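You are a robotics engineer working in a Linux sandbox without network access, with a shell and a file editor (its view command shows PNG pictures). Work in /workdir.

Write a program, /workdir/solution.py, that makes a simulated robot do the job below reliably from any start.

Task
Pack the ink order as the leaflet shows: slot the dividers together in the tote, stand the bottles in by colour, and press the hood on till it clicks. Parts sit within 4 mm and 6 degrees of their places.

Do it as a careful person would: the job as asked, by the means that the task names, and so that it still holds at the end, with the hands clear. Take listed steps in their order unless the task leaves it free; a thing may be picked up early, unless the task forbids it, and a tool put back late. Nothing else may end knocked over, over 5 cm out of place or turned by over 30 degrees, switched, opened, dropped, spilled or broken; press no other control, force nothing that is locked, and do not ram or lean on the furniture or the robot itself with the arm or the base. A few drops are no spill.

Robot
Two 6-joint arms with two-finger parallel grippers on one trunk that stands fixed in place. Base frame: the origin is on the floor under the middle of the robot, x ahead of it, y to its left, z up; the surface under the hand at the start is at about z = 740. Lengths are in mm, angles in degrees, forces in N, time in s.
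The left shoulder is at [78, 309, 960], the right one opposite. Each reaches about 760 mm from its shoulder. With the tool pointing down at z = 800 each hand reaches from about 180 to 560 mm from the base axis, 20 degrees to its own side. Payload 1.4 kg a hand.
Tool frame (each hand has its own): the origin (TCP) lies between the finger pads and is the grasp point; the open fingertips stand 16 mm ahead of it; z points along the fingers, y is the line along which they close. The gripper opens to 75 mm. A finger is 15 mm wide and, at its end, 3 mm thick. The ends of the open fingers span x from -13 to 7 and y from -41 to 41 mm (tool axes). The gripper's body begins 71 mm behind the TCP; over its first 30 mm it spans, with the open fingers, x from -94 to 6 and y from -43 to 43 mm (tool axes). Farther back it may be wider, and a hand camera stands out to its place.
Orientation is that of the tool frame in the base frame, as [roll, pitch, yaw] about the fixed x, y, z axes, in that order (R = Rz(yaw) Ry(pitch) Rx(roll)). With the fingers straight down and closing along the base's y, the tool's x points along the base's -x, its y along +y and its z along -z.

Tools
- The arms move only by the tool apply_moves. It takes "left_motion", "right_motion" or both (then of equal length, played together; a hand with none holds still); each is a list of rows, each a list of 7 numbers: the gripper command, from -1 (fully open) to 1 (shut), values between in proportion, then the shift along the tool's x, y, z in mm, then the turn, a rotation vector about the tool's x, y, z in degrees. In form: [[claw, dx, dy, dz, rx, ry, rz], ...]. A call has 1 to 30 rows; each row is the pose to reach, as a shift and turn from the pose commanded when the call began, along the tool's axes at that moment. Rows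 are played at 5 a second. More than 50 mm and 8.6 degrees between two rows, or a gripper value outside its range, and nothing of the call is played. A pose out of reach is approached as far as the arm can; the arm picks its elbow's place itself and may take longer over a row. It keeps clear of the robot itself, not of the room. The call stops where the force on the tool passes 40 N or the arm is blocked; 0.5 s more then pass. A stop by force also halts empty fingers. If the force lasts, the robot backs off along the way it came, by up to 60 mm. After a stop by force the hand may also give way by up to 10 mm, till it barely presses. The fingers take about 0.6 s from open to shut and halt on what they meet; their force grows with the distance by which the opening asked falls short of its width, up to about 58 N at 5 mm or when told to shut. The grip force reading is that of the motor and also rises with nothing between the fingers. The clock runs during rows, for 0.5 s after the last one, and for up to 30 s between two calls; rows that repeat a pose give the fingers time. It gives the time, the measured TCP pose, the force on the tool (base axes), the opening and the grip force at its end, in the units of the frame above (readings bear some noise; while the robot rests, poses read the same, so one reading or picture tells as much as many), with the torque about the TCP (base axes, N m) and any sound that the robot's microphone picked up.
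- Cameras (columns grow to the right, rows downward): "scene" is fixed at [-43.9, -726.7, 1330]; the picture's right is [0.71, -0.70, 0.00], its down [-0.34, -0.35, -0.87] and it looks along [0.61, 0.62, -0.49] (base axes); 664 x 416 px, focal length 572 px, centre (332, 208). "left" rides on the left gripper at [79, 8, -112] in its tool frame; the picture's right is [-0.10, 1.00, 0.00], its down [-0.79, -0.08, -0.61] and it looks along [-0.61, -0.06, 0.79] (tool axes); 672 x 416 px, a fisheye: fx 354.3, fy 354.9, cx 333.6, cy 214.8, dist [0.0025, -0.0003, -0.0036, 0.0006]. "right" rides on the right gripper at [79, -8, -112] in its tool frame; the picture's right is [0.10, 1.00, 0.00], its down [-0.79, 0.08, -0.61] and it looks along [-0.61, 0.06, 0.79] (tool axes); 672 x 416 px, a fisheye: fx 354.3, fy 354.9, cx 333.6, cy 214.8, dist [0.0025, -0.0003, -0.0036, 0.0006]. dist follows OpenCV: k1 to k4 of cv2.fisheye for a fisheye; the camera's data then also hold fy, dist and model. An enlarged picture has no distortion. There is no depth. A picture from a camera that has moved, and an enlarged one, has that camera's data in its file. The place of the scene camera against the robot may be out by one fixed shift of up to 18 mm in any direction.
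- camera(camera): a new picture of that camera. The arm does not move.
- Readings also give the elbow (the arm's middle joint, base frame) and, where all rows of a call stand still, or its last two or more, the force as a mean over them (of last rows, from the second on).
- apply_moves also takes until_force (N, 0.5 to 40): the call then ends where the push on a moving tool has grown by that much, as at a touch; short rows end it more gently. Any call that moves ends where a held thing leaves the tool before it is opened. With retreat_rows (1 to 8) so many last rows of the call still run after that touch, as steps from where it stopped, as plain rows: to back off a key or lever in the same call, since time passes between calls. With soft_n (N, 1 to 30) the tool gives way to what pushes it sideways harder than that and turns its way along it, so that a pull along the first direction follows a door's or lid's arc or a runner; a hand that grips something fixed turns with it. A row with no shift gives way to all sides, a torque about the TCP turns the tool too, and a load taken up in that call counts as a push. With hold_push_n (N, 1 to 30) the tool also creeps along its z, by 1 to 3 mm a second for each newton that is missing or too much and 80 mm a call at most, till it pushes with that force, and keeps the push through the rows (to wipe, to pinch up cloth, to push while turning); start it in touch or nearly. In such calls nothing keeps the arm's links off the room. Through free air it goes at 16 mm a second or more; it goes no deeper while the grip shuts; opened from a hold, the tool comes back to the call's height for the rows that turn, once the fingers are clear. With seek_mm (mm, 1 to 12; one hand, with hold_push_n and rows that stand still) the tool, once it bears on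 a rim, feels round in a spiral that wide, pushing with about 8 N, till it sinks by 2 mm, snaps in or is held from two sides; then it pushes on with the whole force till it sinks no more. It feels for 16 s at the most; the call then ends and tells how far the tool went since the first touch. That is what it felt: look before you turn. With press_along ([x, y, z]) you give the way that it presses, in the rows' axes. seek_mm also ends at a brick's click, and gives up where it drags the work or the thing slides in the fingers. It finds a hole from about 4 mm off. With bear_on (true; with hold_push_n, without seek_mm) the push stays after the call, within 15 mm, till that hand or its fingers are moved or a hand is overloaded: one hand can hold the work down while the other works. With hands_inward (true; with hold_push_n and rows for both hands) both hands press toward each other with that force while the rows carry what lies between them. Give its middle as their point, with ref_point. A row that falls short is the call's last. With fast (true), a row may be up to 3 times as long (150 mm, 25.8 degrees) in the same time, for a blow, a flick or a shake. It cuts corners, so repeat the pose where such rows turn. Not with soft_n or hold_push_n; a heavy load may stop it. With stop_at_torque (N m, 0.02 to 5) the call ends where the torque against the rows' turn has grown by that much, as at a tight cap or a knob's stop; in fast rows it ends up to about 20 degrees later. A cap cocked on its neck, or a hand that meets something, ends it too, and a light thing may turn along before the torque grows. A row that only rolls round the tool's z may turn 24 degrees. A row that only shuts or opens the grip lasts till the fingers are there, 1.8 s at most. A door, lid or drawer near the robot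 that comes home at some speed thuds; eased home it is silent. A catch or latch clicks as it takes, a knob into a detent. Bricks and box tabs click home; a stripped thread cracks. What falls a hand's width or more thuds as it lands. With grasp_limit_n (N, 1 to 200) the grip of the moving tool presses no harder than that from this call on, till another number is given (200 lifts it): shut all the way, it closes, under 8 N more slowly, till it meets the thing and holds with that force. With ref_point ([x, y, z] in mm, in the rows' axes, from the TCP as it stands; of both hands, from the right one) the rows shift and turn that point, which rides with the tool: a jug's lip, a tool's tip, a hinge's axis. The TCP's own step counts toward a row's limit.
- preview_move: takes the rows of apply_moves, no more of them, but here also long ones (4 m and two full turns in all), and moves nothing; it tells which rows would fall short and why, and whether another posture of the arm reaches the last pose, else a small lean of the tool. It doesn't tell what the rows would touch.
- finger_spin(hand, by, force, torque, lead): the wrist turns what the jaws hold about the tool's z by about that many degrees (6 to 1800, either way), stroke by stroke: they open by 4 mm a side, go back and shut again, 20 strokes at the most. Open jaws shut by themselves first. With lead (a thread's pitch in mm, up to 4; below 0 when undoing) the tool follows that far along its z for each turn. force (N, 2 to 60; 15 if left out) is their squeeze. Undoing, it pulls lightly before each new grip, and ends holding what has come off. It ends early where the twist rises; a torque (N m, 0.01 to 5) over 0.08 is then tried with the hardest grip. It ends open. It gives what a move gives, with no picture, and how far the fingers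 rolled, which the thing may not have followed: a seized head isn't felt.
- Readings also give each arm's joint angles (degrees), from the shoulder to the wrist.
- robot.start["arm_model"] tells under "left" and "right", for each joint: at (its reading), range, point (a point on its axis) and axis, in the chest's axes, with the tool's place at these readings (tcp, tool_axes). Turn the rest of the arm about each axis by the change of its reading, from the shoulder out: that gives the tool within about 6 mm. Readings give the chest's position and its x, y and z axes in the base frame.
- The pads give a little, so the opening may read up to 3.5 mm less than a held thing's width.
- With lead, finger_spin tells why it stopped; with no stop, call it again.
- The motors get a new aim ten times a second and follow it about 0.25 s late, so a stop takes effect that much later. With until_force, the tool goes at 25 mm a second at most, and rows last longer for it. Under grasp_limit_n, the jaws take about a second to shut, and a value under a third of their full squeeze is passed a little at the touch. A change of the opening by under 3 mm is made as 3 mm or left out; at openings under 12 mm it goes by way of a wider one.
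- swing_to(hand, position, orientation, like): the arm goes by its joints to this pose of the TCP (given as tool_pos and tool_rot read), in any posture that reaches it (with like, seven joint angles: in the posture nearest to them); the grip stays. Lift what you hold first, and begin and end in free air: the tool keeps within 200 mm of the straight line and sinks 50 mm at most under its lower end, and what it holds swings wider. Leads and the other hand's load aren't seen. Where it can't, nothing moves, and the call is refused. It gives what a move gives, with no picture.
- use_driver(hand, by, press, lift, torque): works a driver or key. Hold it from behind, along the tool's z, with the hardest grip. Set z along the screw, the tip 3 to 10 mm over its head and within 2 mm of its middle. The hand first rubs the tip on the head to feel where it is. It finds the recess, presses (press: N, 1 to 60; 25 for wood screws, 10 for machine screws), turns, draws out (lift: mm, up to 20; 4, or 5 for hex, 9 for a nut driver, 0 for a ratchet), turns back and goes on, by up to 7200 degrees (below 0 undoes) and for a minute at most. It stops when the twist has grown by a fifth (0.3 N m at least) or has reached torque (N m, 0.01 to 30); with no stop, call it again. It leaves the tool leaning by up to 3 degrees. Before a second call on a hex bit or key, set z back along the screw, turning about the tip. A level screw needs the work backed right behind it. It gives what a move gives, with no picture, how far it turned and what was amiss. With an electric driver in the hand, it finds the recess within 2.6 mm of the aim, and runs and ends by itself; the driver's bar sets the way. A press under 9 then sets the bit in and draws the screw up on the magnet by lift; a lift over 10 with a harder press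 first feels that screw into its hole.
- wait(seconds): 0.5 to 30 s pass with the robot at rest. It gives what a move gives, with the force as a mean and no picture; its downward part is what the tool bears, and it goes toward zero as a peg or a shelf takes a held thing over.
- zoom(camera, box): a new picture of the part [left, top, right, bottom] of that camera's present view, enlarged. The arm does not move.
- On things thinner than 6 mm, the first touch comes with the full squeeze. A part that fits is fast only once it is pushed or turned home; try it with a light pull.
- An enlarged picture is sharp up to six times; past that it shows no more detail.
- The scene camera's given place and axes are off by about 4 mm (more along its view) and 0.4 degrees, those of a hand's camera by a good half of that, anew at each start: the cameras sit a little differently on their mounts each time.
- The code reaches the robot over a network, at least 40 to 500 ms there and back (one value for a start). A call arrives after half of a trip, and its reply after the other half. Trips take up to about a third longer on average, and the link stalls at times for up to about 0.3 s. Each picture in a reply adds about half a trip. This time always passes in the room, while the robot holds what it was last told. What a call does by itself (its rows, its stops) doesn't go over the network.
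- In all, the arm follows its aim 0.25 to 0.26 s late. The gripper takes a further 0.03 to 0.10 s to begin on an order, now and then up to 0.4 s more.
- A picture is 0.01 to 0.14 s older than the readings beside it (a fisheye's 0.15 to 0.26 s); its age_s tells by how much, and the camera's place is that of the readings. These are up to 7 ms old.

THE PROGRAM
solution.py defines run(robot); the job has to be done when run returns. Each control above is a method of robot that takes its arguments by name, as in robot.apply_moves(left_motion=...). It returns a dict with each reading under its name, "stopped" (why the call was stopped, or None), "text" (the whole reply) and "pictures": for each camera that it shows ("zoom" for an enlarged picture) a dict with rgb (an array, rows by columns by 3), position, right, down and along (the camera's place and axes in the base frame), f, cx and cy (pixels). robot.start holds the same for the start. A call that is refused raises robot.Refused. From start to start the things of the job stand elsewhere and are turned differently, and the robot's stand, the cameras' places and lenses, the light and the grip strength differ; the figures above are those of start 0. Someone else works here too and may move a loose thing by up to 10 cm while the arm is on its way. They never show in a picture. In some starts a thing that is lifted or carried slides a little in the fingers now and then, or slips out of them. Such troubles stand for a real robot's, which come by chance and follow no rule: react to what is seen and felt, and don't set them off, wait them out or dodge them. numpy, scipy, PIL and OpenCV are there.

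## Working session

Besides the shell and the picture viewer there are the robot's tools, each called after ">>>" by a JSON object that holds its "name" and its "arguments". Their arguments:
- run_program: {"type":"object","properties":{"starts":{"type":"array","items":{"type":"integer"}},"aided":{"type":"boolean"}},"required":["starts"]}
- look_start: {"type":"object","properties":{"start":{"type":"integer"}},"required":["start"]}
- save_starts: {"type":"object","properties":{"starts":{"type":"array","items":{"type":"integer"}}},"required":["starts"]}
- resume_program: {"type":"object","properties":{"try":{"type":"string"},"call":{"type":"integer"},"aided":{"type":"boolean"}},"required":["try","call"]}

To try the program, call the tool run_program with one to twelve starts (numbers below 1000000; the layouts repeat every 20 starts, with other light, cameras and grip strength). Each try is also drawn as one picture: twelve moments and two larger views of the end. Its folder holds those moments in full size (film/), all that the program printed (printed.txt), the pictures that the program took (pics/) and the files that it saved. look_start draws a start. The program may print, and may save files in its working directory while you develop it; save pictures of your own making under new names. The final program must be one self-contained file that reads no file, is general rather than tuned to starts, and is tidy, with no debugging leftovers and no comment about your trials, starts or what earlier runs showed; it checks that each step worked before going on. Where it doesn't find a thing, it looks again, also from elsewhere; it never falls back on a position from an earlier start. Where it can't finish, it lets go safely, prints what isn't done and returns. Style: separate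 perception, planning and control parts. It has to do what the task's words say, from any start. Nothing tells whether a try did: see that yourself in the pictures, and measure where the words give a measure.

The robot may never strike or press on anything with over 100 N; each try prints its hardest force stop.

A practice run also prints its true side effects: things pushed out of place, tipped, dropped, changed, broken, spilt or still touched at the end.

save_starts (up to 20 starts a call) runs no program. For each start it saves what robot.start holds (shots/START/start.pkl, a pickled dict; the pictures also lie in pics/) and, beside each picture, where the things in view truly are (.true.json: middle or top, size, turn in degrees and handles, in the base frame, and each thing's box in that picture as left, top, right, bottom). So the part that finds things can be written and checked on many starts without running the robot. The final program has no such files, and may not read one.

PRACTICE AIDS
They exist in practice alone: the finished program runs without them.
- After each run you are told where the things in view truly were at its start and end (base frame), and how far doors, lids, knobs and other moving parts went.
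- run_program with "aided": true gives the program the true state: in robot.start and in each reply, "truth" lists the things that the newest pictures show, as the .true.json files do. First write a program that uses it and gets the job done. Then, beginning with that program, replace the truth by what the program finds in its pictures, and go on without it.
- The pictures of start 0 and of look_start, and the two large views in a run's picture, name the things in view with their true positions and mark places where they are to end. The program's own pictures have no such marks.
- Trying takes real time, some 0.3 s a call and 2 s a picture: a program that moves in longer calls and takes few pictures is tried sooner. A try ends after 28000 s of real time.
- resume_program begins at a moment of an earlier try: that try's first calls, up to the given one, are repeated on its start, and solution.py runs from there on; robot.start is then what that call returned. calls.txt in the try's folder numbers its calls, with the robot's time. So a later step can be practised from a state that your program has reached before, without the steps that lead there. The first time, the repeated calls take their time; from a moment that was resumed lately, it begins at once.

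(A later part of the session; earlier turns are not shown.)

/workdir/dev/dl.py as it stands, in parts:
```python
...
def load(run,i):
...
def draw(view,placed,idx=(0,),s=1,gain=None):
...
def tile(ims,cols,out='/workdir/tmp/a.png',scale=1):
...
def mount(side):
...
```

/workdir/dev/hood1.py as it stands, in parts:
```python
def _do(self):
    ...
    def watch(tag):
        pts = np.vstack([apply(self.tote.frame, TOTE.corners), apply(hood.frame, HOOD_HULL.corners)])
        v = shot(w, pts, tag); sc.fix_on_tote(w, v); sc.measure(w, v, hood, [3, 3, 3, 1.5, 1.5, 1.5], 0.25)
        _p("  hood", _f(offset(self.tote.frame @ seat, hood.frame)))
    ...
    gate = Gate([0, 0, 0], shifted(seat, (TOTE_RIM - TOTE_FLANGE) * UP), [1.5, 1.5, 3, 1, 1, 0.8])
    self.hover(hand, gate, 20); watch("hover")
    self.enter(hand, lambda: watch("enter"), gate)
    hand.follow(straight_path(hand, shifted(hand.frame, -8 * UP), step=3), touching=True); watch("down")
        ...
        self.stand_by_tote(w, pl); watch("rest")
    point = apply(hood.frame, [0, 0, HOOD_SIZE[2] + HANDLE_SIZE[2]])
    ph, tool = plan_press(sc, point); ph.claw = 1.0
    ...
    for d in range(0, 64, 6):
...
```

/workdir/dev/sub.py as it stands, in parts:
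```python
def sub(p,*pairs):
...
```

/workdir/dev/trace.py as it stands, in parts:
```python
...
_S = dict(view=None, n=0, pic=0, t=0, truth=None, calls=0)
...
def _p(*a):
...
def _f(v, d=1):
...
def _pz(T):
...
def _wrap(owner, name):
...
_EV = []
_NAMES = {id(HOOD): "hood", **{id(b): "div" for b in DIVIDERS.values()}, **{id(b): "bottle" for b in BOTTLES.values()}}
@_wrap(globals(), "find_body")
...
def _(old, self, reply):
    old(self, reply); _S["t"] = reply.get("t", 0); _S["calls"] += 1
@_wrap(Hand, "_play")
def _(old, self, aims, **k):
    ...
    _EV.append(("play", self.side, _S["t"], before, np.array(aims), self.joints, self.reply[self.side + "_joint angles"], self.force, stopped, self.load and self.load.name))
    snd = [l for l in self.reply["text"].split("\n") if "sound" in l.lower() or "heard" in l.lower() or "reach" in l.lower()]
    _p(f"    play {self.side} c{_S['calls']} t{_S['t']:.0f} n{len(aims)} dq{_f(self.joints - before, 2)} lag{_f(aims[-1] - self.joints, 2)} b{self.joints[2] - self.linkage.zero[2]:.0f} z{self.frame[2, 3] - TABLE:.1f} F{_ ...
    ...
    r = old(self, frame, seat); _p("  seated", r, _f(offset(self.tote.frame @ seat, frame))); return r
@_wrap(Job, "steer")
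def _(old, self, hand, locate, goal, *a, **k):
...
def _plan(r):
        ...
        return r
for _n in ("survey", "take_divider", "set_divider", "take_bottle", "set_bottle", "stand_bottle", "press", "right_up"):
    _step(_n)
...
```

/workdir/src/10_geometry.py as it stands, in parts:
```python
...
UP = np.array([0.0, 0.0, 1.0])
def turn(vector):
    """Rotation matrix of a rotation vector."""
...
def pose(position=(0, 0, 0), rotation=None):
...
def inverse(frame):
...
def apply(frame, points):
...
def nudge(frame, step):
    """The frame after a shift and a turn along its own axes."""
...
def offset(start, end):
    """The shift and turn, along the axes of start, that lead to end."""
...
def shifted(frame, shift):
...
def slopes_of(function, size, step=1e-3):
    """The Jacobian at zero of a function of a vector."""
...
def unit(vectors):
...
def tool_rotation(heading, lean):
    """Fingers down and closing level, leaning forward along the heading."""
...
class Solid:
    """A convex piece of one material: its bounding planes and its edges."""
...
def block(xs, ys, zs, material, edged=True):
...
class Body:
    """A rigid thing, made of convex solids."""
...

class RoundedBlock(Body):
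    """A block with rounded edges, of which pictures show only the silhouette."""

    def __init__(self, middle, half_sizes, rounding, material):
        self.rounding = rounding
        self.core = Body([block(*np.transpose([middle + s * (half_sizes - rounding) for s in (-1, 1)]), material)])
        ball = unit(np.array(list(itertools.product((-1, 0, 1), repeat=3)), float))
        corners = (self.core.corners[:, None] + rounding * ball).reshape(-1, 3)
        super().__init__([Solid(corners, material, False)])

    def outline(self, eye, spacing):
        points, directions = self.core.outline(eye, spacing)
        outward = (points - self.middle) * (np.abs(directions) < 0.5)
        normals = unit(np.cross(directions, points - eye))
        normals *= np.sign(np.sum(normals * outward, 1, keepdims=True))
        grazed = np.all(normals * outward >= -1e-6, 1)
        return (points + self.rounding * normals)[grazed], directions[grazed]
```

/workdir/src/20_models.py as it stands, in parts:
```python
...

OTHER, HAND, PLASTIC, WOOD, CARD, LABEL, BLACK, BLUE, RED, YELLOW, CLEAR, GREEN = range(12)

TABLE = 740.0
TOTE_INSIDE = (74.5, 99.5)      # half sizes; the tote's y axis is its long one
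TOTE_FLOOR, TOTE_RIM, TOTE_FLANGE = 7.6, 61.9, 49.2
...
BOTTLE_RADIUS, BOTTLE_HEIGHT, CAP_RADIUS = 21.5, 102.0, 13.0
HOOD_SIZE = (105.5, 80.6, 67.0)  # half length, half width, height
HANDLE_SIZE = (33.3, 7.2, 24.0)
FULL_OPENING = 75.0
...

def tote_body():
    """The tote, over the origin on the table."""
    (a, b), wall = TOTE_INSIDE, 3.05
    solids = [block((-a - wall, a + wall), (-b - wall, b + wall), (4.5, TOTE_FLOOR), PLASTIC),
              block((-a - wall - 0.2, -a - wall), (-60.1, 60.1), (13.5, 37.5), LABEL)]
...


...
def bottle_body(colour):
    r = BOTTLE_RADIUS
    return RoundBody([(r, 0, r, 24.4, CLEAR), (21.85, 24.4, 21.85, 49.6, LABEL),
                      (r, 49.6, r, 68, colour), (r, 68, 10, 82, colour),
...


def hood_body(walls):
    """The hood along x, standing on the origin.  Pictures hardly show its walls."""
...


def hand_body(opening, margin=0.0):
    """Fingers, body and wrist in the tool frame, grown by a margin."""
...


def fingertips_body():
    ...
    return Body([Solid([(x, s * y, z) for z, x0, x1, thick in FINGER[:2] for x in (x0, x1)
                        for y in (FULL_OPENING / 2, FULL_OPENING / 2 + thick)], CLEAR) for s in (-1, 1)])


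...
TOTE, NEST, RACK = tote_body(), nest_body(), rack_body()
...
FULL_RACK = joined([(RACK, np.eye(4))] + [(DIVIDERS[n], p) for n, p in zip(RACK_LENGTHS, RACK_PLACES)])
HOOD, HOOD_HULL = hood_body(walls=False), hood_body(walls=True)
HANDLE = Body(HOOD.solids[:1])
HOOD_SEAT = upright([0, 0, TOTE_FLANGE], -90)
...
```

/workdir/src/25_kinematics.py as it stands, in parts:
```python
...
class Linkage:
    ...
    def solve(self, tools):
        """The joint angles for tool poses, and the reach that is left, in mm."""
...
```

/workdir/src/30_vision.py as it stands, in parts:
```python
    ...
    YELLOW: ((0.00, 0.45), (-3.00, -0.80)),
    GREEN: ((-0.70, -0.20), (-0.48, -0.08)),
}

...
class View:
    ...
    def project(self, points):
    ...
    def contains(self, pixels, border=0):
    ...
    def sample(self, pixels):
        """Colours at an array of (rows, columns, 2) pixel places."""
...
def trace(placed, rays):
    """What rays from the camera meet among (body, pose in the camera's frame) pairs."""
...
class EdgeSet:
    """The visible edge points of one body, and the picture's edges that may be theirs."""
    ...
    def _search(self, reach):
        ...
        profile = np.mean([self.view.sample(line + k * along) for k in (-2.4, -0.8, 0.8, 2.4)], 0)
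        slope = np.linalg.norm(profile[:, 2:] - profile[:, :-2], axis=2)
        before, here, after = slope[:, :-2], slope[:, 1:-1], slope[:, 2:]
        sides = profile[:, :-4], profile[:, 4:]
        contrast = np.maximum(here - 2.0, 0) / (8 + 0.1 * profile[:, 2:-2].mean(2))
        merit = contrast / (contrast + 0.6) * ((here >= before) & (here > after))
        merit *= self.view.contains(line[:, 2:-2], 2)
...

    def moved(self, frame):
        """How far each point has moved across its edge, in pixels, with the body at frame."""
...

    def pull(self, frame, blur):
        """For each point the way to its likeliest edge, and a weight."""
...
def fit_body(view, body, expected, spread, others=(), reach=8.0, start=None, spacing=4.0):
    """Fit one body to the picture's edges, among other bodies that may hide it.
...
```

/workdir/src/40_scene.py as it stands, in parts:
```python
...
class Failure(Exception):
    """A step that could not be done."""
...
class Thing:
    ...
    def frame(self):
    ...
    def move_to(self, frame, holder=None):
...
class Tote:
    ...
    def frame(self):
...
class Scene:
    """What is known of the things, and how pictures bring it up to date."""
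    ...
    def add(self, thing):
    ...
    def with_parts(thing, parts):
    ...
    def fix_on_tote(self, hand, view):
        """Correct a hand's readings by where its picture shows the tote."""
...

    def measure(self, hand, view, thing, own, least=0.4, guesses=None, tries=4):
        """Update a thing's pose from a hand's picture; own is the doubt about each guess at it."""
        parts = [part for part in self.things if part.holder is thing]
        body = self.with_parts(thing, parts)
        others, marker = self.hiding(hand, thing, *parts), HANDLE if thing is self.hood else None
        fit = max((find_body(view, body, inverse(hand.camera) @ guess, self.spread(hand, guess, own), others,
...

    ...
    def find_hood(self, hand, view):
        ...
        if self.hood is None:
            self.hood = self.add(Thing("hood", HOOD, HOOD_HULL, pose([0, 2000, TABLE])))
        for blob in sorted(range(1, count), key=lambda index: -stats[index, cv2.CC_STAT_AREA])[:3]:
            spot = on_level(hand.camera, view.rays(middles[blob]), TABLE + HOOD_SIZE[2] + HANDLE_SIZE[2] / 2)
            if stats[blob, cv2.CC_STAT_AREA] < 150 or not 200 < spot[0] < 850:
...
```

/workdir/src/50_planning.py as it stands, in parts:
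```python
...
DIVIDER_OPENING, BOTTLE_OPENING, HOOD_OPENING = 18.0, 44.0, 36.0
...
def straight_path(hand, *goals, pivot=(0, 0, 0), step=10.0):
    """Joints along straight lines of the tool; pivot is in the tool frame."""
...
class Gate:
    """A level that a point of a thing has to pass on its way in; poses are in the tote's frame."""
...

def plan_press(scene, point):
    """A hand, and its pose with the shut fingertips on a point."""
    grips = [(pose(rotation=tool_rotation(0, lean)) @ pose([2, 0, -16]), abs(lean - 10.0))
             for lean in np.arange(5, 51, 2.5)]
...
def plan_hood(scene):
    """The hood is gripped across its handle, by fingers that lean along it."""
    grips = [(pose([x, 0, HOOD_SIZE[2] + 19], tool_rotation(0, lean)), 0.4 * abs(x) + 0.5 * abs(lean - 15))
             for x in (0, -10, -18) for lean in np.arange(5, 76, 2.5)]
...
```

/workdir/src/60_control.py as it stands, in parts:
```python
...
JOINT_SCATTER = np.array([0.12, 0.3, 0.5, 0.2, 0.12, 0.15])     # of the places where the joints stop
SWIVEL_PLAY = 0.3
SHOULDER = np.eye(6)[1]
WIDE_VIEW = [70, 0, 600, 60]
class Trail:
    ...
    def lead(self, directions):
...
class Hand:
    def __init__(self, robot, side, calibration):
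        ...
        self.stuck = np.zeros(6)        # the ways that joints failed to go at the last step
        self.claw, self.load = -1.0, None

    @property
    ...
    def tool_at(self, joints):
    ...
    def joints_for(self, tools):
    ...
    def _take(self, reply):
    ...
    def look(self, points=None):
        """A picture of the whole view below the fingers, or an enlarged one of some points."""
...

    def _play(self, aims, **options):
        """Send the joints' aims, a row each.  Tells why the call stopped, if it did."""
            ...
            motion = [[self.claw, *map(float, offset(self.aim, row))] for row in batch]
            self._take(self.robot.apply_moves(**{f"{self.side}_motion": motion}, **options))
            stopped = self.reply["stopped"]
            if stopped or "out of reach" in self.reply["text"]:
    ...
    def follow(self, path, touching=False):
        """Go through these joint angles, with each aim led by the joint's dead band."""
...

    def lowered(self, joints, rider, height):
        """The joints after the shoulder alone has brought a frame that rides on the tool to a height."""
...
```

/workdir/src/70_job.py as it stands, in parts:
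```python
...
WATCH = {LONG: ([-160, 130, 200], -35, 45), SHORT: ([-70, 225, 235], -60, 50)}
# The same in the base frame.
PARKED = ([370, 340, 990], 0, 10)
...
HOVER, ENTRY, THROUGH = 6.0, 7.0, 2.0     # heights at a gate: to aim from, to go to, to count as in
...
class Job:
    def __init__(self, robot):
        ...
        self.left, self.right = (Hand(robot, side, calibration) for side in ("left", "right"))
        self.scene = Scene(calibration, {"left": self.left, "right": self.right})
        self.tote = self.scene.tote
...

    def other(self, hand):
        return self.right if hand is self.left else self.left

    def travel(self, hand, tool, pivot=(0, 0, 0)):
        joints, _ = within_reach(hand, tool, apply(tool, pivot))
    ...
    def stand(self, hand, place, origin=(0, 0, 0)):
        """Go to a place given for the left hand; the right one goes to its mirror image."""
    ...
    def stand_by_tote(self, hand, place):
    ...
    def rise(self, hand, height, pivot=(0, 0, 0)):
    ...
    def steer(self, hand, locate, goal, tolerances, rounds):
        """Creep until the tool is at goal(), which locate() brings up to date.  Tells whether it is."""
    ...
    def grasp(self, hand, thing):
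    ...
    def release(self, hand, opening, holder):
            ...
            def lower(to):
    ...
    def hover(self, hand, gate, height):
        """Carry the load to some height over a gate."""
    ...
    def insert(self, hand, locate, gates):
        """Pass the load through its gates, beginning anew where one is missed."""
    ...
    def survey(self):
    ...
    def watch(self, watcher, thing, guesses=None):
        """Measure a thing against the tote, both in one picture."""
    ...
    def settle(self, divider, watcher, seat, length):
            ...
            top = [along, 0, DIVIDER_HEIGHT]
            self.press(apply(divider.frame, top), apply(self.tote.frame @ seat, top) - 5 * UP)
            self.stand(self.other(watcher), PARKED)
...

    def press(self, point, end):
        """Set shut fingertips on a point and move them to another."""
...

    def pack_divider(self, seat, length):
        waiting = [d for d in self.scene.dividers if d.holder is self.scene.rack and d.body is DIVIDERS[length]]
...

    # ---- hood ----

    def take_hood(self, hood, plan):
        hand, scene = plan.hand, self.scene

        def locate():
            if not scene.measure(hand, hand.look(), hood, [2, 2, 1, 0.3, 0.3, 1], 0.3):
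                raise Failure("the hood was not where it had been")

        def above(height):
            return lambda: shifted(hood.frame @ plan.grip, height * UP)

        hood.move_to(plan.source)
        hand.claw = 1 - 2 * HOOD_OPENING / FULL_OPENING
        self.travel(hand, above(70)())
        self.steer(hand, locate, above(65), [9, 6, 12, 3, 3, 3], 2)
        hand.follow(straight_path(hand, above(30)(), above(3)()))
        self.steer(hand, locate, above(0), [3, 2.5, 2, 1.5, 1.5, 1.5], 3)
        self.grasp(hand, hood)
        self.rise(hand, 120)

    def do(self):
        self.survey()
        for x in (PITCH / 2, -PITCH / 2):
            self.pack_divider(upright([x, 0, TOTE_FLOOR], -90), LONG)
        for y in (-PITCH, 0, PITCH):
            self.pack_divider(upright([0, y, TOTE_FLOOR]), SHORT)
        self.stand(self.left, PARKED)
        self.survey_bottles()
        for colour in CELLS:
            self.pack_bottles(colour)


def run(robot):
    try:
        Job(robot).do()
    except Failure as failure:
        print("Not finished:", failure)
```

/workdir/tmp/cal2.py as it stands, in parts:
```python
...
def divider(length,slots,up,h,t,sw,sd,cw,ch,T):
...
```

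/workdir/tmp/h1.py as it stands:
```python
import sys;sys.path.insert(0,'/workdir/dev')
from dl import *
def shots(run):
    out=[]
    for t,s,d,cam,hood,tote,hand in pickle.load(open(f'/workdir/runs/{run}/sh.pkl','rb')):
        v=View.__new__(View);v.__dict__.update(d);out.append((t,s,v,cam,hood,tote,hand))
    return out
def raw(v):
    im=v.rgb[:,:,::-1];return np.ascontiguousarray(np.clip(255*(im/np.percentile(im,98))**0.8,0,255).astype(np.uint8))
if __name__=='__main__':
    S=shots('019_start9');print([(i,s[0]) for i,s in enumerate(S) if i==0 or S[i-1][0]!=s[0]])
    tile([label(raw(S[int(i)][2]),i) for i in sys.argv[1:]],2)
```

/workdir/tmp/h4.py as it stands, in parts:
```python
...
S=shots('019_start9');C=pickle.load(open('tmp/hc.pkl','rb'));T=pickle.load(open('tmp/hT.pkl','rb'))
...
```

View /workdir/tmp/a.png

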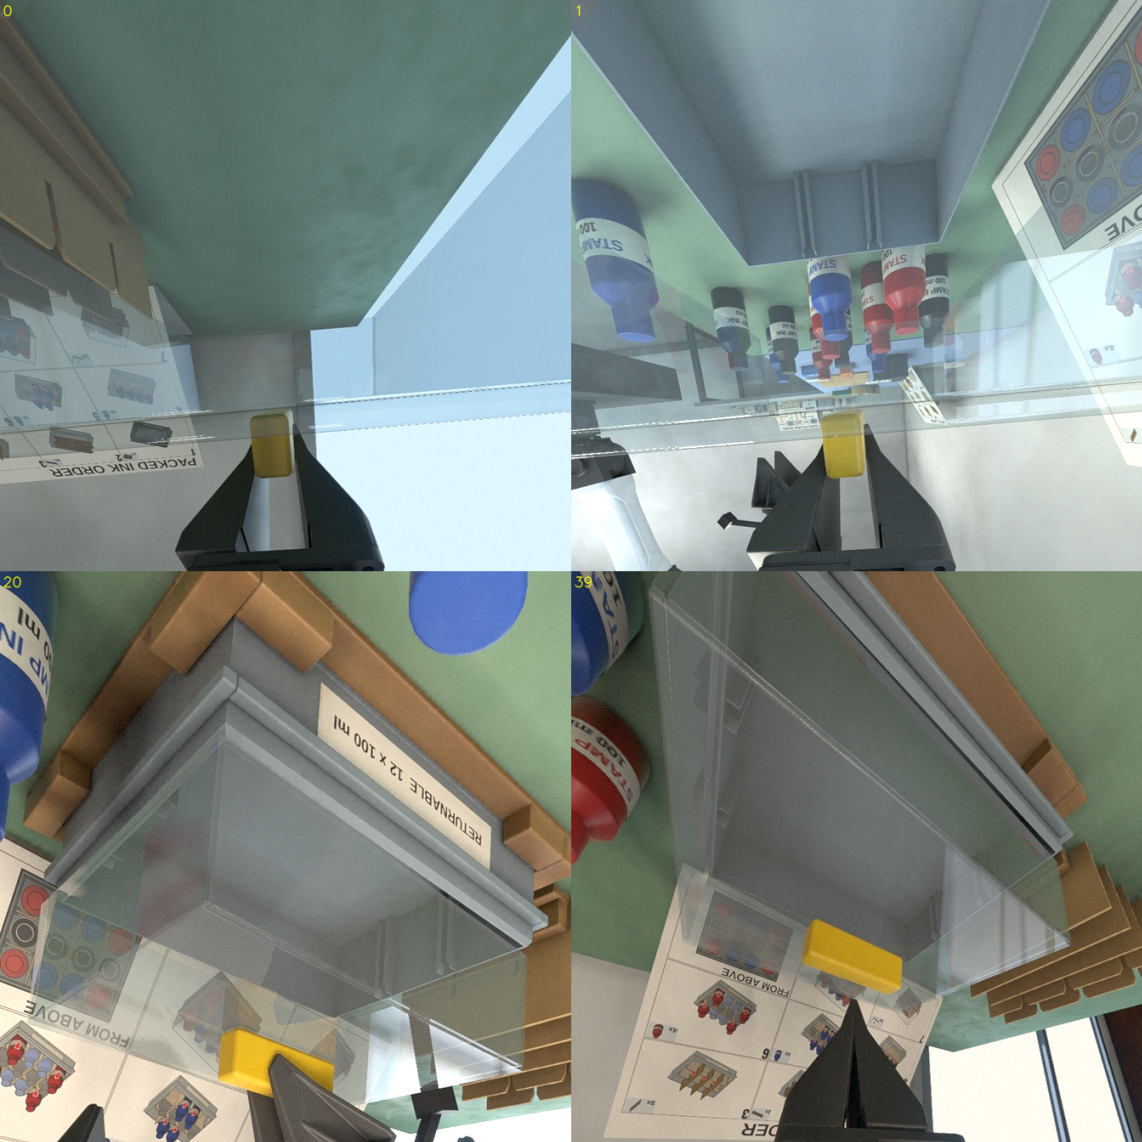

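```bash
cd /workdir; python - <<'E'
import sys;sys.path.insert(0,'dev')
from sub import sub
s=open('src/10_geometry.py').read();i=s.index('class RoundedBlock')
open('src/10_geometry.py','w').write(s[:i]+'''class RoundedBlock(Body):
    """A block with rounded edges, which show only in its silhouette, and solids fixed to it."""

    def __init__(self, centre, half_sizes, rounding, material, solids=()):
        self.centre, self.rounding = np.array(centre), rounding
        inner = np.subtract(half_sizes, rounding)
        self.core = Body([block(*np.transpose([centre - inner, centre + inner]), material)])
        ball = unit(np.array(list(itertools.product((-1, 0, 1), repeat=3)), float))
        corners = (self.core.corners[:, None] + rounding * ball).reshape(-1, 3)
        super().__init__([Solid(corners, material, False), *solids])

    def outline(self, eye, spacing):
        points, directions = self.core.outline(eye, spacing / 2)
        outward = (points - self.centre) * (np.abs(directions) < 0.5)
        normals = unit(np.cross(directions, points - eye))
        normals *= np.sign(np.sum(normals * outward, 1, keepdims=True))
        grazed = np.all(normals * outward >= -1e-6, 1)
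        rounded = (points + self.rounding * normals)[grazed], directions[grazed]
        return [np.vstack(parts) for parts in zip(rounded, super().outline(eye, spacing))]
''')
s=open('src/20_models.py').read();i=s.index('def hood_body');j=s.index('def hand_body')
open('src/20_models.py','w').write(s[:i]+'''def hood_body(walls, fattened=0.0):
    """The hood along x, standing on the origin, or its handle alone."""
    a, b, top = HOOD_SIZE
    return RoundedBlock(HANDLE_CENTRE, np.add(HANDLE_SIZE, fattened), 2.5, YELLOW,
                        [block((-a, a), (-b, b), (0, top), GLASS)] * walls)


'''+s[j:])
sub('src/20_models.py',("YELLOW, CLEAR, GREEN = range(12)","YELLOW, PLAIN, GLASS = range(12)"),
("HOOD_SIZE = (105.5, 80.6, 67.0)  # half length, half width, height\nHANDLE_SIZE = (33.3, 7.2, 24.0)","HOOD_SIZE = (105.5, 80.5, 67.5)     # half length, half width, height\nHANDLE_SIZE, HANDLE_CENTRE = (34.8, 7.9, 12.7), (0, 0, 80.7)    # half sizes"),
("(r, 0, r, 24.4, CLEAR)","(r, 0, r, 24.4, PLAIN)"),("thick)], CLEAR)","thick)], PLAIN)"),
("HOOD, HOOD_HULL = hood_body(walls=False), hood_body(walls=True)\nHANDLE = Body(HOOD.solids[:1])","HOOD, HANDLE = hood_body(walls=True), hood_body(walls=False)"),
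("def hood_body(walls, fattened=0.0):","def hood_body(walls):"),("np.add(HANDLE_SIZE, fattened)","HANDLE_SIZE"))
sub('src/30_vision.py',("    GREEN: ((-0.70, -0.20), (-0.48, -0.08)),\n",""),
("""        slope = np.linalg.norm(profile[:, 2:] - profile[:, :-2], axis=2)
""","""        slope = np.linalg.norm(profile[:, 2:] - profile[:, :-2], axis=2)
        faint = (self.sides == GLASS).any(0) & (self.sides != YELLOW).all(0)
        if faint.any():
            slope[faint] = self._faint_slope(line[faint], along[faint])
"""),
("""    def moved(self, frame):""","""    def _faint_slope(self, line, along):
        \"\"\"The edges of clear things show only as a step that keeps on along them.\"\"\"
        profiles = np.array([self.view.sample(line + k * along) for k in np.linspace(-30, 30, 25)])
        steps = np.sort(profiles[:, :, 2:] - profiles[:, :, :-2], axis=0)[7:-7].mean(0)
        return np.minimum(3 * np.linalg.norm(steps, axis=2), 30 + 0.01 * np.linalg.norm(steps, axis=2))

    def moved(self, frame):"""))
sub('src/40_scene.py',('Thing("hood", HOOD, HOOD_HULL,','Thing("hood", HOOD, HOOD,'),("TABLE + HOOD_SIZE[2] + HANDLE_SIZE[2] / 2","TABLE + HANDLE_CENTRE[2]"))
E
grep -n "GREEN\|CLEAR\|HOOD_HULL" src/* dev/*.py tmp/lw.py | cut -c1-120; sed -i 's/HOOD_HULL/HOOD/' tmp/lw.py dev/hood1.py
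cat > tmp/h8.py <<'E'
from h4 import *
groups,p=pickle.load(open('tmp/hh.pkl','rb'))
T2,_=pickle.load(open('tmp/hT2.pkl','rb'));T34,_=pickle.load(open('tmp/hT34.pkl','rb'))
def oth(i):
    t,s,v,cam,hood,tote,hand=S[i]
    return [(hand_body(75,3),inverse(mount(s))),(TOTE,inverse(C[i]))]+([(hand_body(15.6,3),inverse(cam)@hand)] if i<33 else [])
rng=np.random.default_rng(0);ims=[]
for idx,T in (((2,3,4,5,6),T2),((34,35,36,37,38),T34)):
    for i in idx:
        F=inverse(C[i])@T;E=[];t=time.process_time()
        for k in range(8):
            G=nudge(F,rng.normal(size=6)*[2.5,2.5,2.5,1,1,1]);f=fit_body(S[i][2],HOOD,G,[4,4,4,1.5,1.5,1.5],oth(i));E.append(np.r_[offset(F,f.frame),f.support])
        print(i,np.median(E,0),'sd',np.std(E,0)[:6],'%.2f'%((time.process_time()-t)/8))
        if i in (2,4,34,36): ims.append(draw(S[i][2],[(HOOD,f.frame),*oth(i)]))
tile(ims,2,scale=.9)
E
python tmp/h8.py
```

```text
dev/hood1.py:12:        pts = np.vstack([apply(self.tote.frame, TOTE.corners), apply(hood.frame, HOOD_HULL.corners)])
tmp/lw.py:10:    sc.hood=sc.add(Thing('hood',HOOD,HOOD_HULL,l['hood']))
2 [1.4  2.11 1.   0.41 0.21 0.47 0.54] sd [1.52 1.07 1.01 0.55 0.32 0.46] 0.06
3 [-0.27  4.82 -1.12 -0.91 -0.11 -0.51  0.61] sd [1.26 1.31 0.8  0.69 0.79 0.94] 0.03
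4 [ 1.11 -0.31  0.32  0.1   0.26  0.42  0.62] sd [0.54 0.1  0.51 0.43 0.16 0.04] 0.05
5 [-0.22  0.3  -0.43 -0.07  0.04 -0.02  0.57] sd [1.62 0.52 2.77 0.99 1.63 0.29] 0.04
6 [ 1.95  0.3  -0.82  0.06  0.03  0.22  0.59] sd [1.18 0.95 0.12 0.69 0.7  0.84] 0.05
34 [ 0.93  0.14  0.15  0.24  0.1  -0.21  0.58] sd [1.15 1.53 1.4  0.33 0.52 0.15] 0.05
35 [-0.56  1.45 -0.33 -0.59 -0.56 -1.35  0.54] sd [0.92 1.6  0.2  0.87 0.42 0.61] 0.04
36 [ 0.69  0.06 -0.8  -0.62  0.15 -0.04  0.45] sd [1.76 0.66 1.12 0.5  0.61 0.31] 0.06
37 [-1.72  1.74  0.05 -0.06  0.31 -0.09  0.64] sd [0.84 0.82 0.27 0.04 0.31 0.74] 0.05
38 [ 0.23  0.36  0.46 -0.02  0.52 -0.12  0.62] sd [0.82 0.36 0.76 0.24 0.51 0.16] 0.05
```

View /workdir/tmp/a.png

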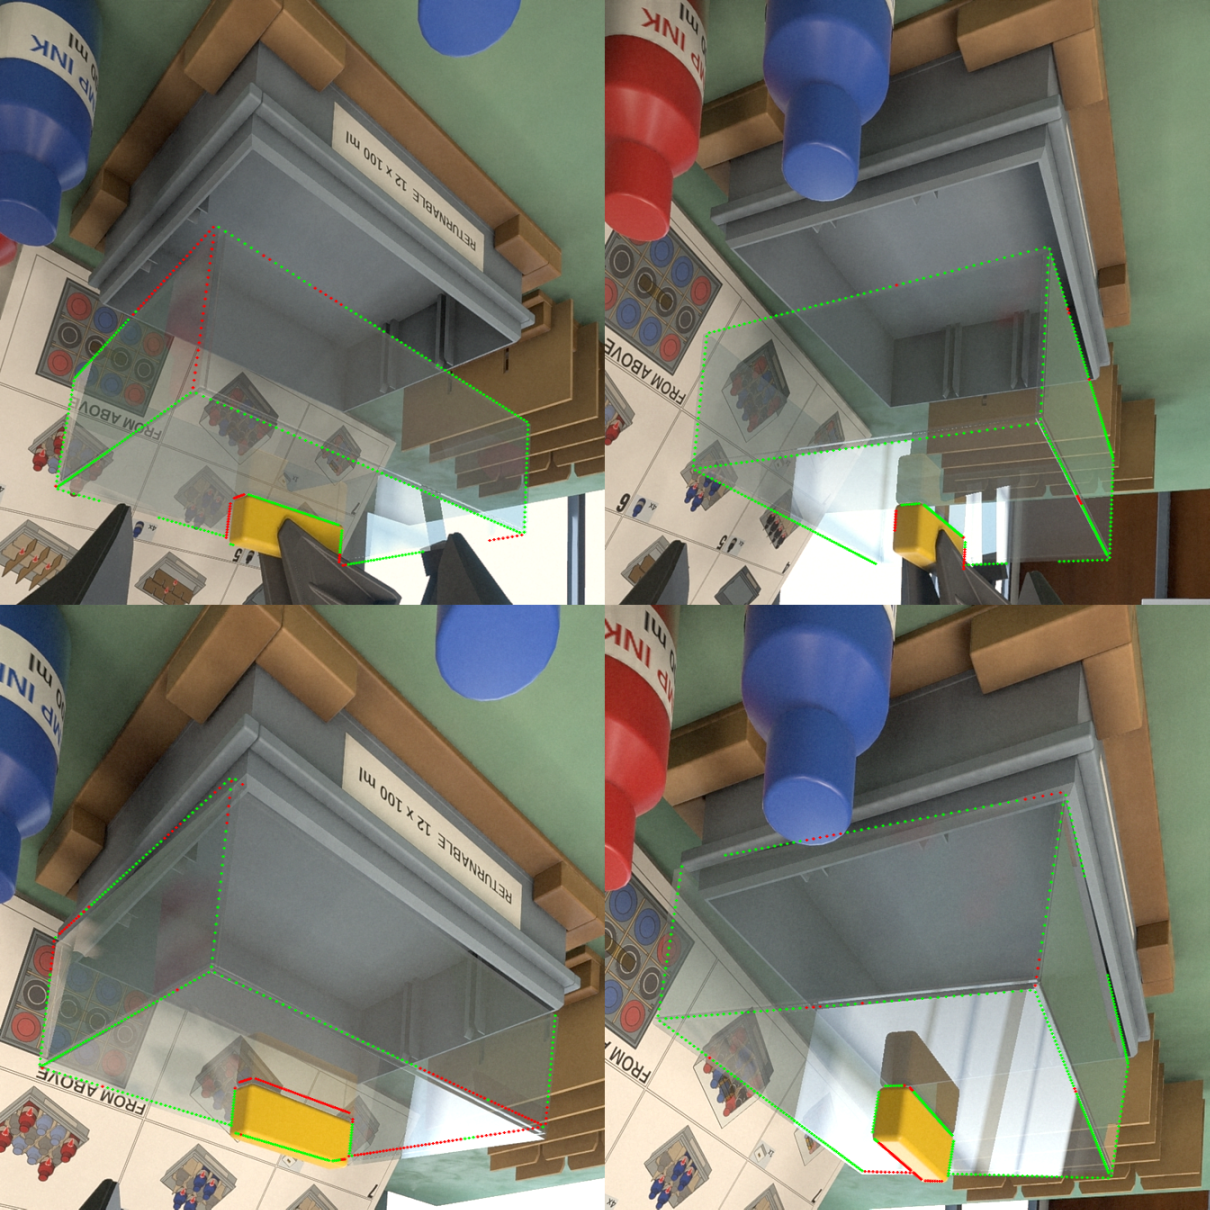

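```bash
cd /workdir; cat > tmp/h9.py <<'E'
from h4 import *
T2,_=pickle.load(open('tmp/hT2.pkl','rb'));T34,_=pickle.load(open('tmp/hT34.pkl','rb'))
def oth(i):
    t,s,v,cam,hood,tote,hand=S[i]
    return [(hand_body(75,3),inverse(mount(s))),(TOTE,inverse(C[i]))]+([(hand_body(15.6,3),inverse(cam)@hand)] if i<33 else [])
GR=(((2,3,4,5,6),T2),((34,35,36,37,38),T34))
if __name__=='__main__':
  def make(p): return RoundedBlock(np.array([0,0,81.]),np.array(p[:3]),p[3],YELLOW)
  views=[(i,T) for idx,T in GR for i in idx];p=np.array([34.5,7.8,12.7,2.5]);N=len(views)
  # per view: shift across the view free, depth and turn held by the box fit
  Fs=[inverse(C[i])@T for i,T in views];Fs0=list(Fs)
  for it,(reach,blur) in enumerate([(4,1.5),(3,1),(2,.6),(1.5,.3)]+[(1.5,.2)]*6):
    B=make(p);n=4+6*N;H=np.zeros((n,n));g=np.zeros(n);rs=[]
    for k,(i,T) in enumerate(views):
        F=Fs[k];e=EdgeSet(S[i][2],[(B,F),*oth(i)],0,reach,2.0);gaps,w=e.pull(F,blur);now=e.moved(F);p0=e.points.copy();J=np.zeros((n,len(gaps)));sl=slice(4+6*k,10+6*k)
        J[sl]=np.array([e.moved(nudge(F,.01*x))-now for x in np.eye(6)])/.01
        core=np.clip(p0-[0,0,81],-(p[:3]-p[3]),p[:3]-p[3]);nrm=unit(p0-[0,0,81]-core);sg=np.sign(core)*(np.abs(core)>p[:3]-p[3]-1e-3)
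        for j,d in enumerate([sg*[1,0,0],sg*[0,1,0],sg*[0,0,1],nrm-sg]):
            e.points=p0+.01*d;J[j]=(e.moved(F)-now)/.01
        H+=(J*w)@J.T;g+=J@(w*gaps);pr=np.diag(np.array([1,1,1,.3,.3,.3])**-2.);H[sl,sl]+=pr;g[sl]+=pr@offset(F,Fs0[k]);rs.append(round(float(np.sqrt(np.average(gaps**2,weights=w))),2))
    x=np.linalg.solve(H+np.diag([1]*4+[0]*6*N),g);p=p+x[:4]*(it>1);Fs=[nudge(F,x[4+6*k:10+6*k]) for k,F in enumerate(Fs)]
  print(p,rs)
  for (i,T),F,F0 in zip(views,Fs,Fs0): print(i,apply(inverse(F0)@F,[0,0,81]),offset(F0,F)[3:])
  ims=[]
  for k in (0,2,5,7,8,9):
    i=views[k][0];v=S[i][2];im=draw(v,[(make(p),Fs[k]),*oth(i)],s=2);c=(v.project(apply(Fs[k],[0,0,81]))*2).astype(int);ims.append(np.pad(im,((200,200),(200,200),(0,0)))[c[1]+50:c[1]+350,c[0]:c[0]+400])
  tile(ims,3)
E
python tmp/h9.py
```

```text
[34.78  8.04 12.83  3.31] [0.28, 0.46, 0.27, 0.24, 0.22, 0.38, 0.17, 0.17, 0.37, 0.13]
2 [ 1.64  0.29 82.07] [-0.03  0.35  0.14]
3 [-0.07  4.29 83.43] [-0.35  0.12 -0.09]
4 [ 0.78  0.66 80.18] [-0.07  0.02  0.37]
5 [ 0.42  0.57 79.96] [-0.07  0.12  0.  ]
6 [ 2.26 -0.57 80.08] [0.1  0.31 0.11]
34 [ 0.53  0.32 80.88] [-0.09  0.34 -0.04]
35 [ 0.39 -0.85 80.58] [ 0.06  0.32 -0.04]
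36 [ 1.46  0.72 81.65] [-0.12  0.37 -0.11]
37 [ 0.63  0.65 80.6 ] [-0.06  0.3   0.15]
38 [ 0.7   0.03 81.58] [ 0.1   0.38 -0.13]
```

```bash
cd /workdir; sed -i 's/(34.8, 7.9, 12.7), (0, 0, 80.7) /(34.8, 8.0, 12.8), (0, 0, 80.8) /; s/HANDLE_SIZE, 2.5, YELLOW/HANDLE_SIZE, 3.3, YELLOW/' src/20_models.py; cat > tmp/h10.py <<'E'
from h9 import *
def v0(v,G,sp,o): return fit_body(v,HOOD,G,sp,o)
def v1(v,G,sp,o): return fit_body(v,HANDLE,G,sp,o,spacing=2)
def v2(v,G,sp,o):
    h=fit_body(v,HANDLE,G,sp,o,spacing=2);return fit_body(v,HOOD,h.frame,h.doubt,o,4.5)
def v3(v,G,sp,o):
    h=fit_body(v,HANDLE,G,sp,o,spacing=2);return fit_body(v,HOOD,h.frame,h.doubt,o,8)
def v4(v,G,sp,o):
    h=fit_body(v,HANDLE,G,sp,o,spacing=2);rng=np.random.default_rng(0)
    return max((fit_body(v,HOOD,h.frame,h.doubt,o,3,start=nudge(h.frame,.7*rng.multivariate_normal(np.zeros(6),h.doubt)*(k>0))) for k in range(8)),key=lambda f:f.support)
for fn in (v0,v1,v2,v3,v4):
  rng=np.random.default_rng(0);A=[]
  for idx,T in (((4,5,6),T2),((34,35,36,37,38),T34)):
    for i in idx:
        F=inverse(C[i])@T;E=[]
        for k in range(8):
            G=nudge(F,rng.normal(size=6)*[2.5,2.5,2.5,1,1,1]);f=fn(S[i][2],G,[4,4,4,1.5,1.5,1.5],oth(i));E.append(offset(F,f.frame))
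        A.append(E)
  A=np.array(A);print(fn.__name__,'rms',np.sqrt((A**2).mean((0,1))),'sd',np.sqrt(A.var(1).mean(0)),'max',np.abs(A).max((0,1)).round(1),'byview',np.sqrt((A[...,:3]**2).sum(2).mean(1)).round(1))
E
python tmp/h10.py
```

```text
v0 rms [1.43 1.22 0.87 0.59 0.69 0.62] sd [1.22 0.92 0.66 0.5  0.58 0.42] max [4.  5.1 2.6 2.1 3.5 2.4] byview [1.9 1.4 2.7 1.2 2.4 2.4 2.5 1.6]
v1 rms [2.21 3.29 1.7  1.07 0.53 1.06] sd [1.41 1.44 1.59 0.96 0.33 0.9 ] max [ 5.6 11.5  8.   3.3  1.4  5.1] byview [2.9 3.2 2.1 2.2 9.5 4.9 2.1 1.4]
v2 rms [1.88 3.02 1.75 0.7  0.52 0.85] sd [0.92 1.13 1.67 0.63 0.37 0.74] max [ 4.7 10.6  8.6  2.4  1.9  5.5] byview [1.5 2.4 2.5 1.4 8.8 4.9 2.4 1. ]
v3 rms [1.78 2.75 1.69 0.49 0.53 0.58] sd [0.69 0.97 1.62 0.47 0.42 0.43] max [ 4.7 10.5  8.7  1.8  2.3  2.7] byview [1.2 1.9 2.2 1.2 7.9 5.3 2.3 0.9]
v4 rms [2.08 3.26 1.8  0.8  0.5  0.67] sd [1.11 0.97 1.73 0.72 0.32 0.6 ] max [ 5.1 10.6  8.9  2.8  1.7  2.9] byview [1.7 2.3 2.4 1.5 9.6 5.4 2.4 1. ]
```

```bash
cd /workdir; cat > tmp/h11.py <<'E'
from h9 import *
def clearfit(v,G,sp,o,wh=1.0,blurs=(4,3,3,2.5,2,2,2,1.5,1.5,1.5),g0=.02,pw=2,n=150):
    eye=inverse(G)[:3,3];P,D=[],[]
    for a,b in HOOD.solids[1].edges:
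        k=int(np.linalg.norm(b-a)/26);t=(np.arange(k*10)+.5)/(k*10);P.append(a+np.outer(t,b-a));D.append(np.tile(unit(b-a),(k*10,1)))
    P,D=np.vstack(P),np.vstack(D)
    hp,hd=HANDLE.outline(eye,4)
    def prep(P,D):
        s=apply(G,P);px=v.project(s);d=v.project(apply(G,P+.5*D))-px
        ok=v.contains(px,5)&(trace([x for x in o if x[0] is not TOTE]+[(HANDLE,G)],unit(s))[0]>np.linalg.norm(s,axis=1)-3)
        return unit(d),ok*np.linalg.norm(d,axis=1)
    al,ok=prep(P,D);ac=al[:,::-1]*[1,-1];hal,hok=prep(hp,hd);hac=hal[:,::-1]*[1,-1];hac*=np.sign(np.sum(hac*(v.project(apply(G,HANDLE_CENTRE))-v.project(apply(G,hp))),1))[:,None]
    rng=np.random.default_rng(0);cov=np.diag(np.square(sp));pr=np.linalg.inv(cov);x=np.zeros(6);L=np.log(v.rgb+8);last=None
    for blur in blurs:
        if blur!=last:
            B=cv2.GaussianBlur(L,(0,0),blur);gx,gy=[cv2.Sobel(B,-1,*d,scale=blur/8) for d in ((1,0),(0,1))];last=blur
        X=rng.multivariate_normal(x,cov,n);R=Rotation.from_rotvec(X[:,3:],degrees=True).as_matrix()
        def samp(P):
            px=v.project(apply(G,P@R.transpose(0,2,1)+X[:,None,:3])).astype(np.float32);return [cv2.remap(g,px,None,cv2.INTER_LINEAR) for g in (gx,gy)]
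        a,b=samp(P);g=a*ac[:,:1]+b*ac[:,1:];l=a*al[:,:1]+b*al[:,1:];g=g/np.sqrt(g0**2+(g**2+4*l**2).sum(-1,keepdims=True))*np.sqrt(ok)[:,None]
        s=(np.linalg.norm(g.reshape(n,-1,10,3).mean(2),axis=-1)**pw).mean(1)/ok.mean()
        a,b=samp(hp);g=(a*hac[:,:1]+b*hac[:,1:])@[.5,.5,-1];s=s+wh*np.tanh(g/.4)@hok/hok.sum()-.003*np.sum(X@pr*X,1)
        Bst=X[np.argsort(-s)[:n//8]];cov=.35*cov+.65*(Bst-x).T@(Bst-x)/len(Bst);x=Bst.mean(0)
    return nudge(G,x)
if __name__=='__main__':
 for kw in (dict(wh=0),dict(wh=.3),dict(wh=1),dict(wh=.3,blurs=(4,4,3,3,3,2.5,2.5,2.5,2.5,2.5))):
  rng=np.random.default_rng(0);A=[];t=time.process_time()
  for idx,T in (((4,5,6),T2),((34,35,36,37,38),T34)):
    for i in idx:
        F=inverse(C[i])@T;E=[]
        for k in range(5):
            G=nudge(F,rng.normal(size=6)*[2.5,2.5,2.5,1,1,1]);E.append(offset(F,clearfit(S[i][2],G,np.array([4,4,4,1.5,1.5,1.5]),oth(i),**kw)))
        A.append(E)
  A=np.array(A);print(kw,'rms',np.sqrt((A**2).mean((0,1))),'sd',np.sqrt(A.var(1).mean(0)),'max',np.abs(A).max((0,1)).round(1),'byview',np.sqrt((A[...,:3]**2).sum(2).mean(1)).round(1),round((time.process_time()-t)/40,2))
E
python tmp/h11.py
```

```text
{'wh': 0} rms [3.42 3.11 1.97 0.72 0.65 0.5 ] sd [1.64 1.12 1.15 0.69 0.32 0.29] max [8.8 8.1 4.4 3.5 1.6 1.3] byview [ 3.4 10.4  2.8  6.   5.1  1.2  1.9  2.7] 0.2
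{'wh': 0.3} rms [1.25 1.92 0.87 0.69 0.39 0.38] sd [0.43 0.81 0.2  0.4  0.13 0.22] max [2.9 5.2 2.3 2.4 0.9 1. ] byview [1.4 1.4 2.4 2.8 4.7 1.6 1.5 1.8] 0.19
{'wh': 1} rms [1.03 1.55 0.83 0.31 0.3  0.49] sd [0.37 0.4  0.11 0.11 0.1  0.12] max [2.2 4.8 1.7 0.9 0.6 1.2] byview [1.3 1.  2.  1.  3.7 1.4 2.6 1.8] 0.19
{'wh': 0.3, 'blurs': (4, 4, 3, 3, 3, 2.5, 2.5, 2.5, 2.5, 2.5)} rms [2.22 2.09 1.01 0.7  0.56 0.45] sd [1.12 1.   0.28 0.44 0.15 0.24] max [7.1 5.2 2.3 2.3 1.1 1.3] byview [3.2 4.5 2.8 2.9 3.3 1.7 4.5 1.3] 0.18
```

```bash
cd /workdir; python - <<'E'
import sys;sys.path.insert(0,'dev')
from sub import sub
sub('src/50_planning.py',
("def plan_press(scene, point):",'''def hood_gates(seat, corner):
    """The hood goes on with one corner lowered and a little outside, is drawn against the tote, and is levelled."""
    outward = np.array([*corner, 0])
    key = outward * [TOTE_OUTSIDE[1], TOTE_OUTSIDE[0], 0]

    def tipped(outside, level, share):
        shift = outside * outward + (level + TOTE_RIM - TOTE_FLANGE) * UP
        return seat @ pose(key + shift, turn(share * np.cross(UP, outward * [4.7, 6.7, 0]))) @ pose(-key)

    stations = [(4.5, -7, 1), (-4.5, -7.5, 1), (-4, -9, 0.35), (-2, -13, 0)]
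    return [Gate(key, tipped(4.5, 0, 1), [2.5, 2.5, 3, 1.5, 1.5, 1.2]),
            Gate(-key, tipped(0, 0, 0), way=[tipped(*station) for station in stations])]


def plan_press(scene, point):'''),
("tool_rotation(0, lean)) @ pose([2, 0, -16]), abs(lean - 10.0))","tool_rotation(0, lean)) @ pose(-FINGERTIP), abs(lean - 10.0))"),
("HOOD_SIZE[2] + 19]","HOOD_SIZE[2] + 18]"))
sub('src/20_models.py',("TOTE_INSIDE = (74.5, 99.5)      # half sizes; the tote's y axis is its long one","TOTE_INSIDE, TOTE_OUTSIDE = (74.5, 99.5), (77.55, 102.55)   # half sizes; its y axis is the long one"),
("(a, b), wall = TOTE_INSIDE, 3.05","(a, b), wall = TOTE_INSIDE, TOTE_OUTSIDE[0] - TOTE_INSIDE[0]"),
("\n\n\ndef tote_body","\nFINGERTIP = np.array([1.0, 0.0, 16.0])     # where the shut fingers bear when they press\n\n\ndef tote_body"))
sub('src/60_control.py',
("SWIVEL_PLAY = 0.3\n","STIFFNESS = np.radians([80, 80, 80, 12, 12, 12]) * 1000         # in N mm a degree\nSWIVEL_PLAY = 0.3\n"),
("    def lowered(self,",'''    def push(self, joints, force):
        """Bear down with the fingertips in a posture, by aiming each joint beyond it as far as that takes."""
        torques = -force * slopes_of(lambda change: apply(self.tool_at(joints + change), FINGERTIP), 6)[2]
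        bend = np.degrees(torques) / STIFFNESS
        start, end = self.linkage.solve(self.aim)[0], joints + bend + self.trail.lead(np.clip(bend, -1, 1))
        count = int(np.abs(end - start).max() / 0.8) + 1
        return self._play([start + (end - start) * min(k, count) / count for k in range(1, count + 4)])

    def lowered(self,'''),
("""            self._take(self.robot.apply_moves(**{f"{self.side}_motion": motion}, **options))
""","""            reply = self.robot.apply_moves(**{f"{self.side}_motion": motion})
            for hand in (self, self.partner):
                hand._take(reply)
"""),
("def _play(self, aims, **options):","def _play(self, aims):"),
("        self.claw, self.load = -1.0, None\n","        self.claw, self.load, self.partner = -1.0, None, None\n"))
sub('src/70_job.py',
("        self.scene = Scene(","        self.left.partner, self.right.partner = self.right, self.left\n        self.scene = Scene("),
("""    def other(self, hand):
        return self.right if hand is self.left else self.left

""",""))
s=open('src/70_job.py').read()
import re
s=re.sub(r"self\.other\(([a-z.]+)\)",r"\1.partner",s)
i=s.index("    # ---- hood ----");j=s.index("    def do(self):")
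s=s[:i]+'''    # ---- hood ----

    def take_hood(self, hood, plan):
        hand, scene = plan.hand, self.scene

        def locate():
            if not scene.measure(hand, hand.look(), hood, [2, 2, 1, 0.3, 0.3, 1], 0.3, body=HANDLE):
                raise Failure("the hood was not where it had been")
            hood.move_to(pose(apply(hood.frame, HANDLE_CENTRE) - HANDLE_CENTRE, plan.source[:3, :3]))

        def above(height):
            return lambda: shifted(hood.frame @ plan.grip, height * UP)

        hood.move_to(plan.source)
        hand.claw = 1 - 2 * HOOD_OPENING / FULL_OPENING
        self.travel(hand, above(60)())
        self.steer(hand, locate, above(55), [12, 9, 15, 4, 4, 4], 2)
        hand.follow(straight_path(hand, above(30)(), above(5)()))
        self.steer(hand, locate, above(0), [3, 3, 2, 2, 2, 2], 3)
        self.grasp(hand, hood)
        self.rise(hand, 110)

    def set_hood(self, hood, plan):
        hand, watcher = plan.hand, plan.hand.partner
        seat = inverse(self.tote.frame) @ plan.goal

        def room(gates):
            frames = np.array([gates[0].goal, *gates[1].way])
            return hand.joints_for(self.tote.frame @ frames @ inverse(hood.place))[1].min()

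        gates = max((hood_gates(seat, corner) for corner in itertools.product((-1, 1), repeat=2)), key=room)
        self.hover(hand, gates[0], 65)
        for place in HOOD_WATCH:
            self.stand_by_tote(watcher, place)
            self.watch(watcher, hood)
        self.hover(hand, gates[0], 3 * HOVER)
        self.insert(hand, lambda: self.watch(watcher, hood), gates)
        self.release(hand, HOOD_OPENING, self.tote)
        self.rise(hand, 45)

    def press_hood(self, hood):
        top = np.add(HANDLE_CENTRE, HANDLE_SIZE[2] * UP)
        return self.press(hood, top, 38)

'''+s[j:]
i=s.index("    def press(self, point, end):");j=s.index("    def pack_divider(")
s=s[:i]+'''    def press(self, thing, point, most):
        """Bear on a point of a thing with the shut fingertips, up to a force.  Tells whether it clicked."""
        hand, tool = plan_press(self.scene, apply(thing.frame, point))
        self.stand(hand.partner, PARKED)
        hand.claw = 1.0
        self.travel(hand, shifted(tool, 25 * UP))
        self.steer(hand, lambda: self.scene.fix_on_tote(hand, hand.look()), lambda: shifted(tool, 6 * UP),
                   [1.5, 1.5, 3, 3, 3, 3], 4)
        hand.follow(straight_path(hand, shifted(tool, -4 * UP), step=3.0), touching=True)
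        clicked = False
        for force in np.arange(6, most + 1, 4):
            posture = hand.joints_for(shifted(tool, (apply(hand.frame, FINGERTIP) - apply(tool, FINGERTIP)) * UP))[0]
            stopped = hand.push(posture, force)
            clicked = "click" in hand.reply["text"]
            if clicked or stopped:
                break
        hand.push(hand.joints, 0)
        self.rise(hand, 40)
        return clicked

'''+s[j:]
s=s.replace("self.press(apply(divider.frame, top), apply(self.tote.frame @ seat, top) - 5 * UP)","self.press(divider, top, 10)")
s=s.replace("# The same in the base frame.","HOOD_WATCH = [([-160, 130, 250], -35, 45), ([-70, 225, 250], -60, 50)]\n# The same in the base frame.")
open('src/70_job.py','w').write(s)
sub('src/40_scene.py',("guesses=None, tries=4):","guesses=None, tries=4, body=None):"),("        body = self.with_parts(thing, parts)\n","        body = body or self.with_parts(thing, parts)\n"))
sub('dev/trace.py',("_S[\"t\"] = reply.get(\"t\", 0); _S[\"calls\"] += 1","_S[\"t\"] = reply.get(\"t\", 0); _S[\"calls\"] += reply is not _S.get('last'); _S['last'] = reply"),
('"press", "right_up"','"press", "right_up", "take_hood", "set_hood"'),('id(HOOD): "hood",','id(HOOD): "hood", id(HANDLE): "handle",'),
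('''if "sound" in l.lower() or "heard" in l.lower() or "reach" in l.lower()]''','''if any(w in l.lower() for w in ("sound", "heard", "reach", "click", "thud"))]'''),
("@_wrap(Job, \"steer\")",'''@_wrap(Hand, "push")
def _(old, self, joints, force):
    r = old(self, joints, force); _p(f"  push {force} tip{_f(apply(inverse(self.calibration.tote()) @ self.frame, FINGERTIP))} F{_f(self.force)} dq{_f(self.joints - joints)}", [k for k in self.reply if not k.startswith(("left", "right", "chest"))] if force == 0 else ""); return r
@_wrap(Job, "watch")
def _(old, self, watcher, thing, *a, **k):
    r = old(self, watcher, thing, *a, **k)
    if thing is self.scene.hood: _p("  hood", _f(offset(self.tote.frame @ HOOD_SEAT, thing.frame)), "in hand", _pz(thing.place))
    return r
@_wrap(Job, "steer")'''))
E
cat > dev/hood1.py <<'E'


def _do(self):
    self.survey()
    sc = self.scene; hood = sc.hood; plan = plan_hood(sc); hand = plan.hand; w = hand.partner
    _p(" plan", _plan(plan))
    self.stand(w, PARKED)
    _r = self.rise
    self.rise = lambda h, z, *a: _r(h, 150 if z == 110 else z, *a)
    self.take_hood(hood, plan)
    self.set_hood(hood, plan)
    self.watch(w, hood)
    self.press_hood(hood)
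    self.stand(self.left, PARKED)
    for pl in HOOD_WATCH:
        self.stand_by_tote(w, pl); self.watch(w, hood)
Job.do = _do
E
./mk.sh dev/trace.py dev/hood1.py
```

```text
1975 solution.py
```

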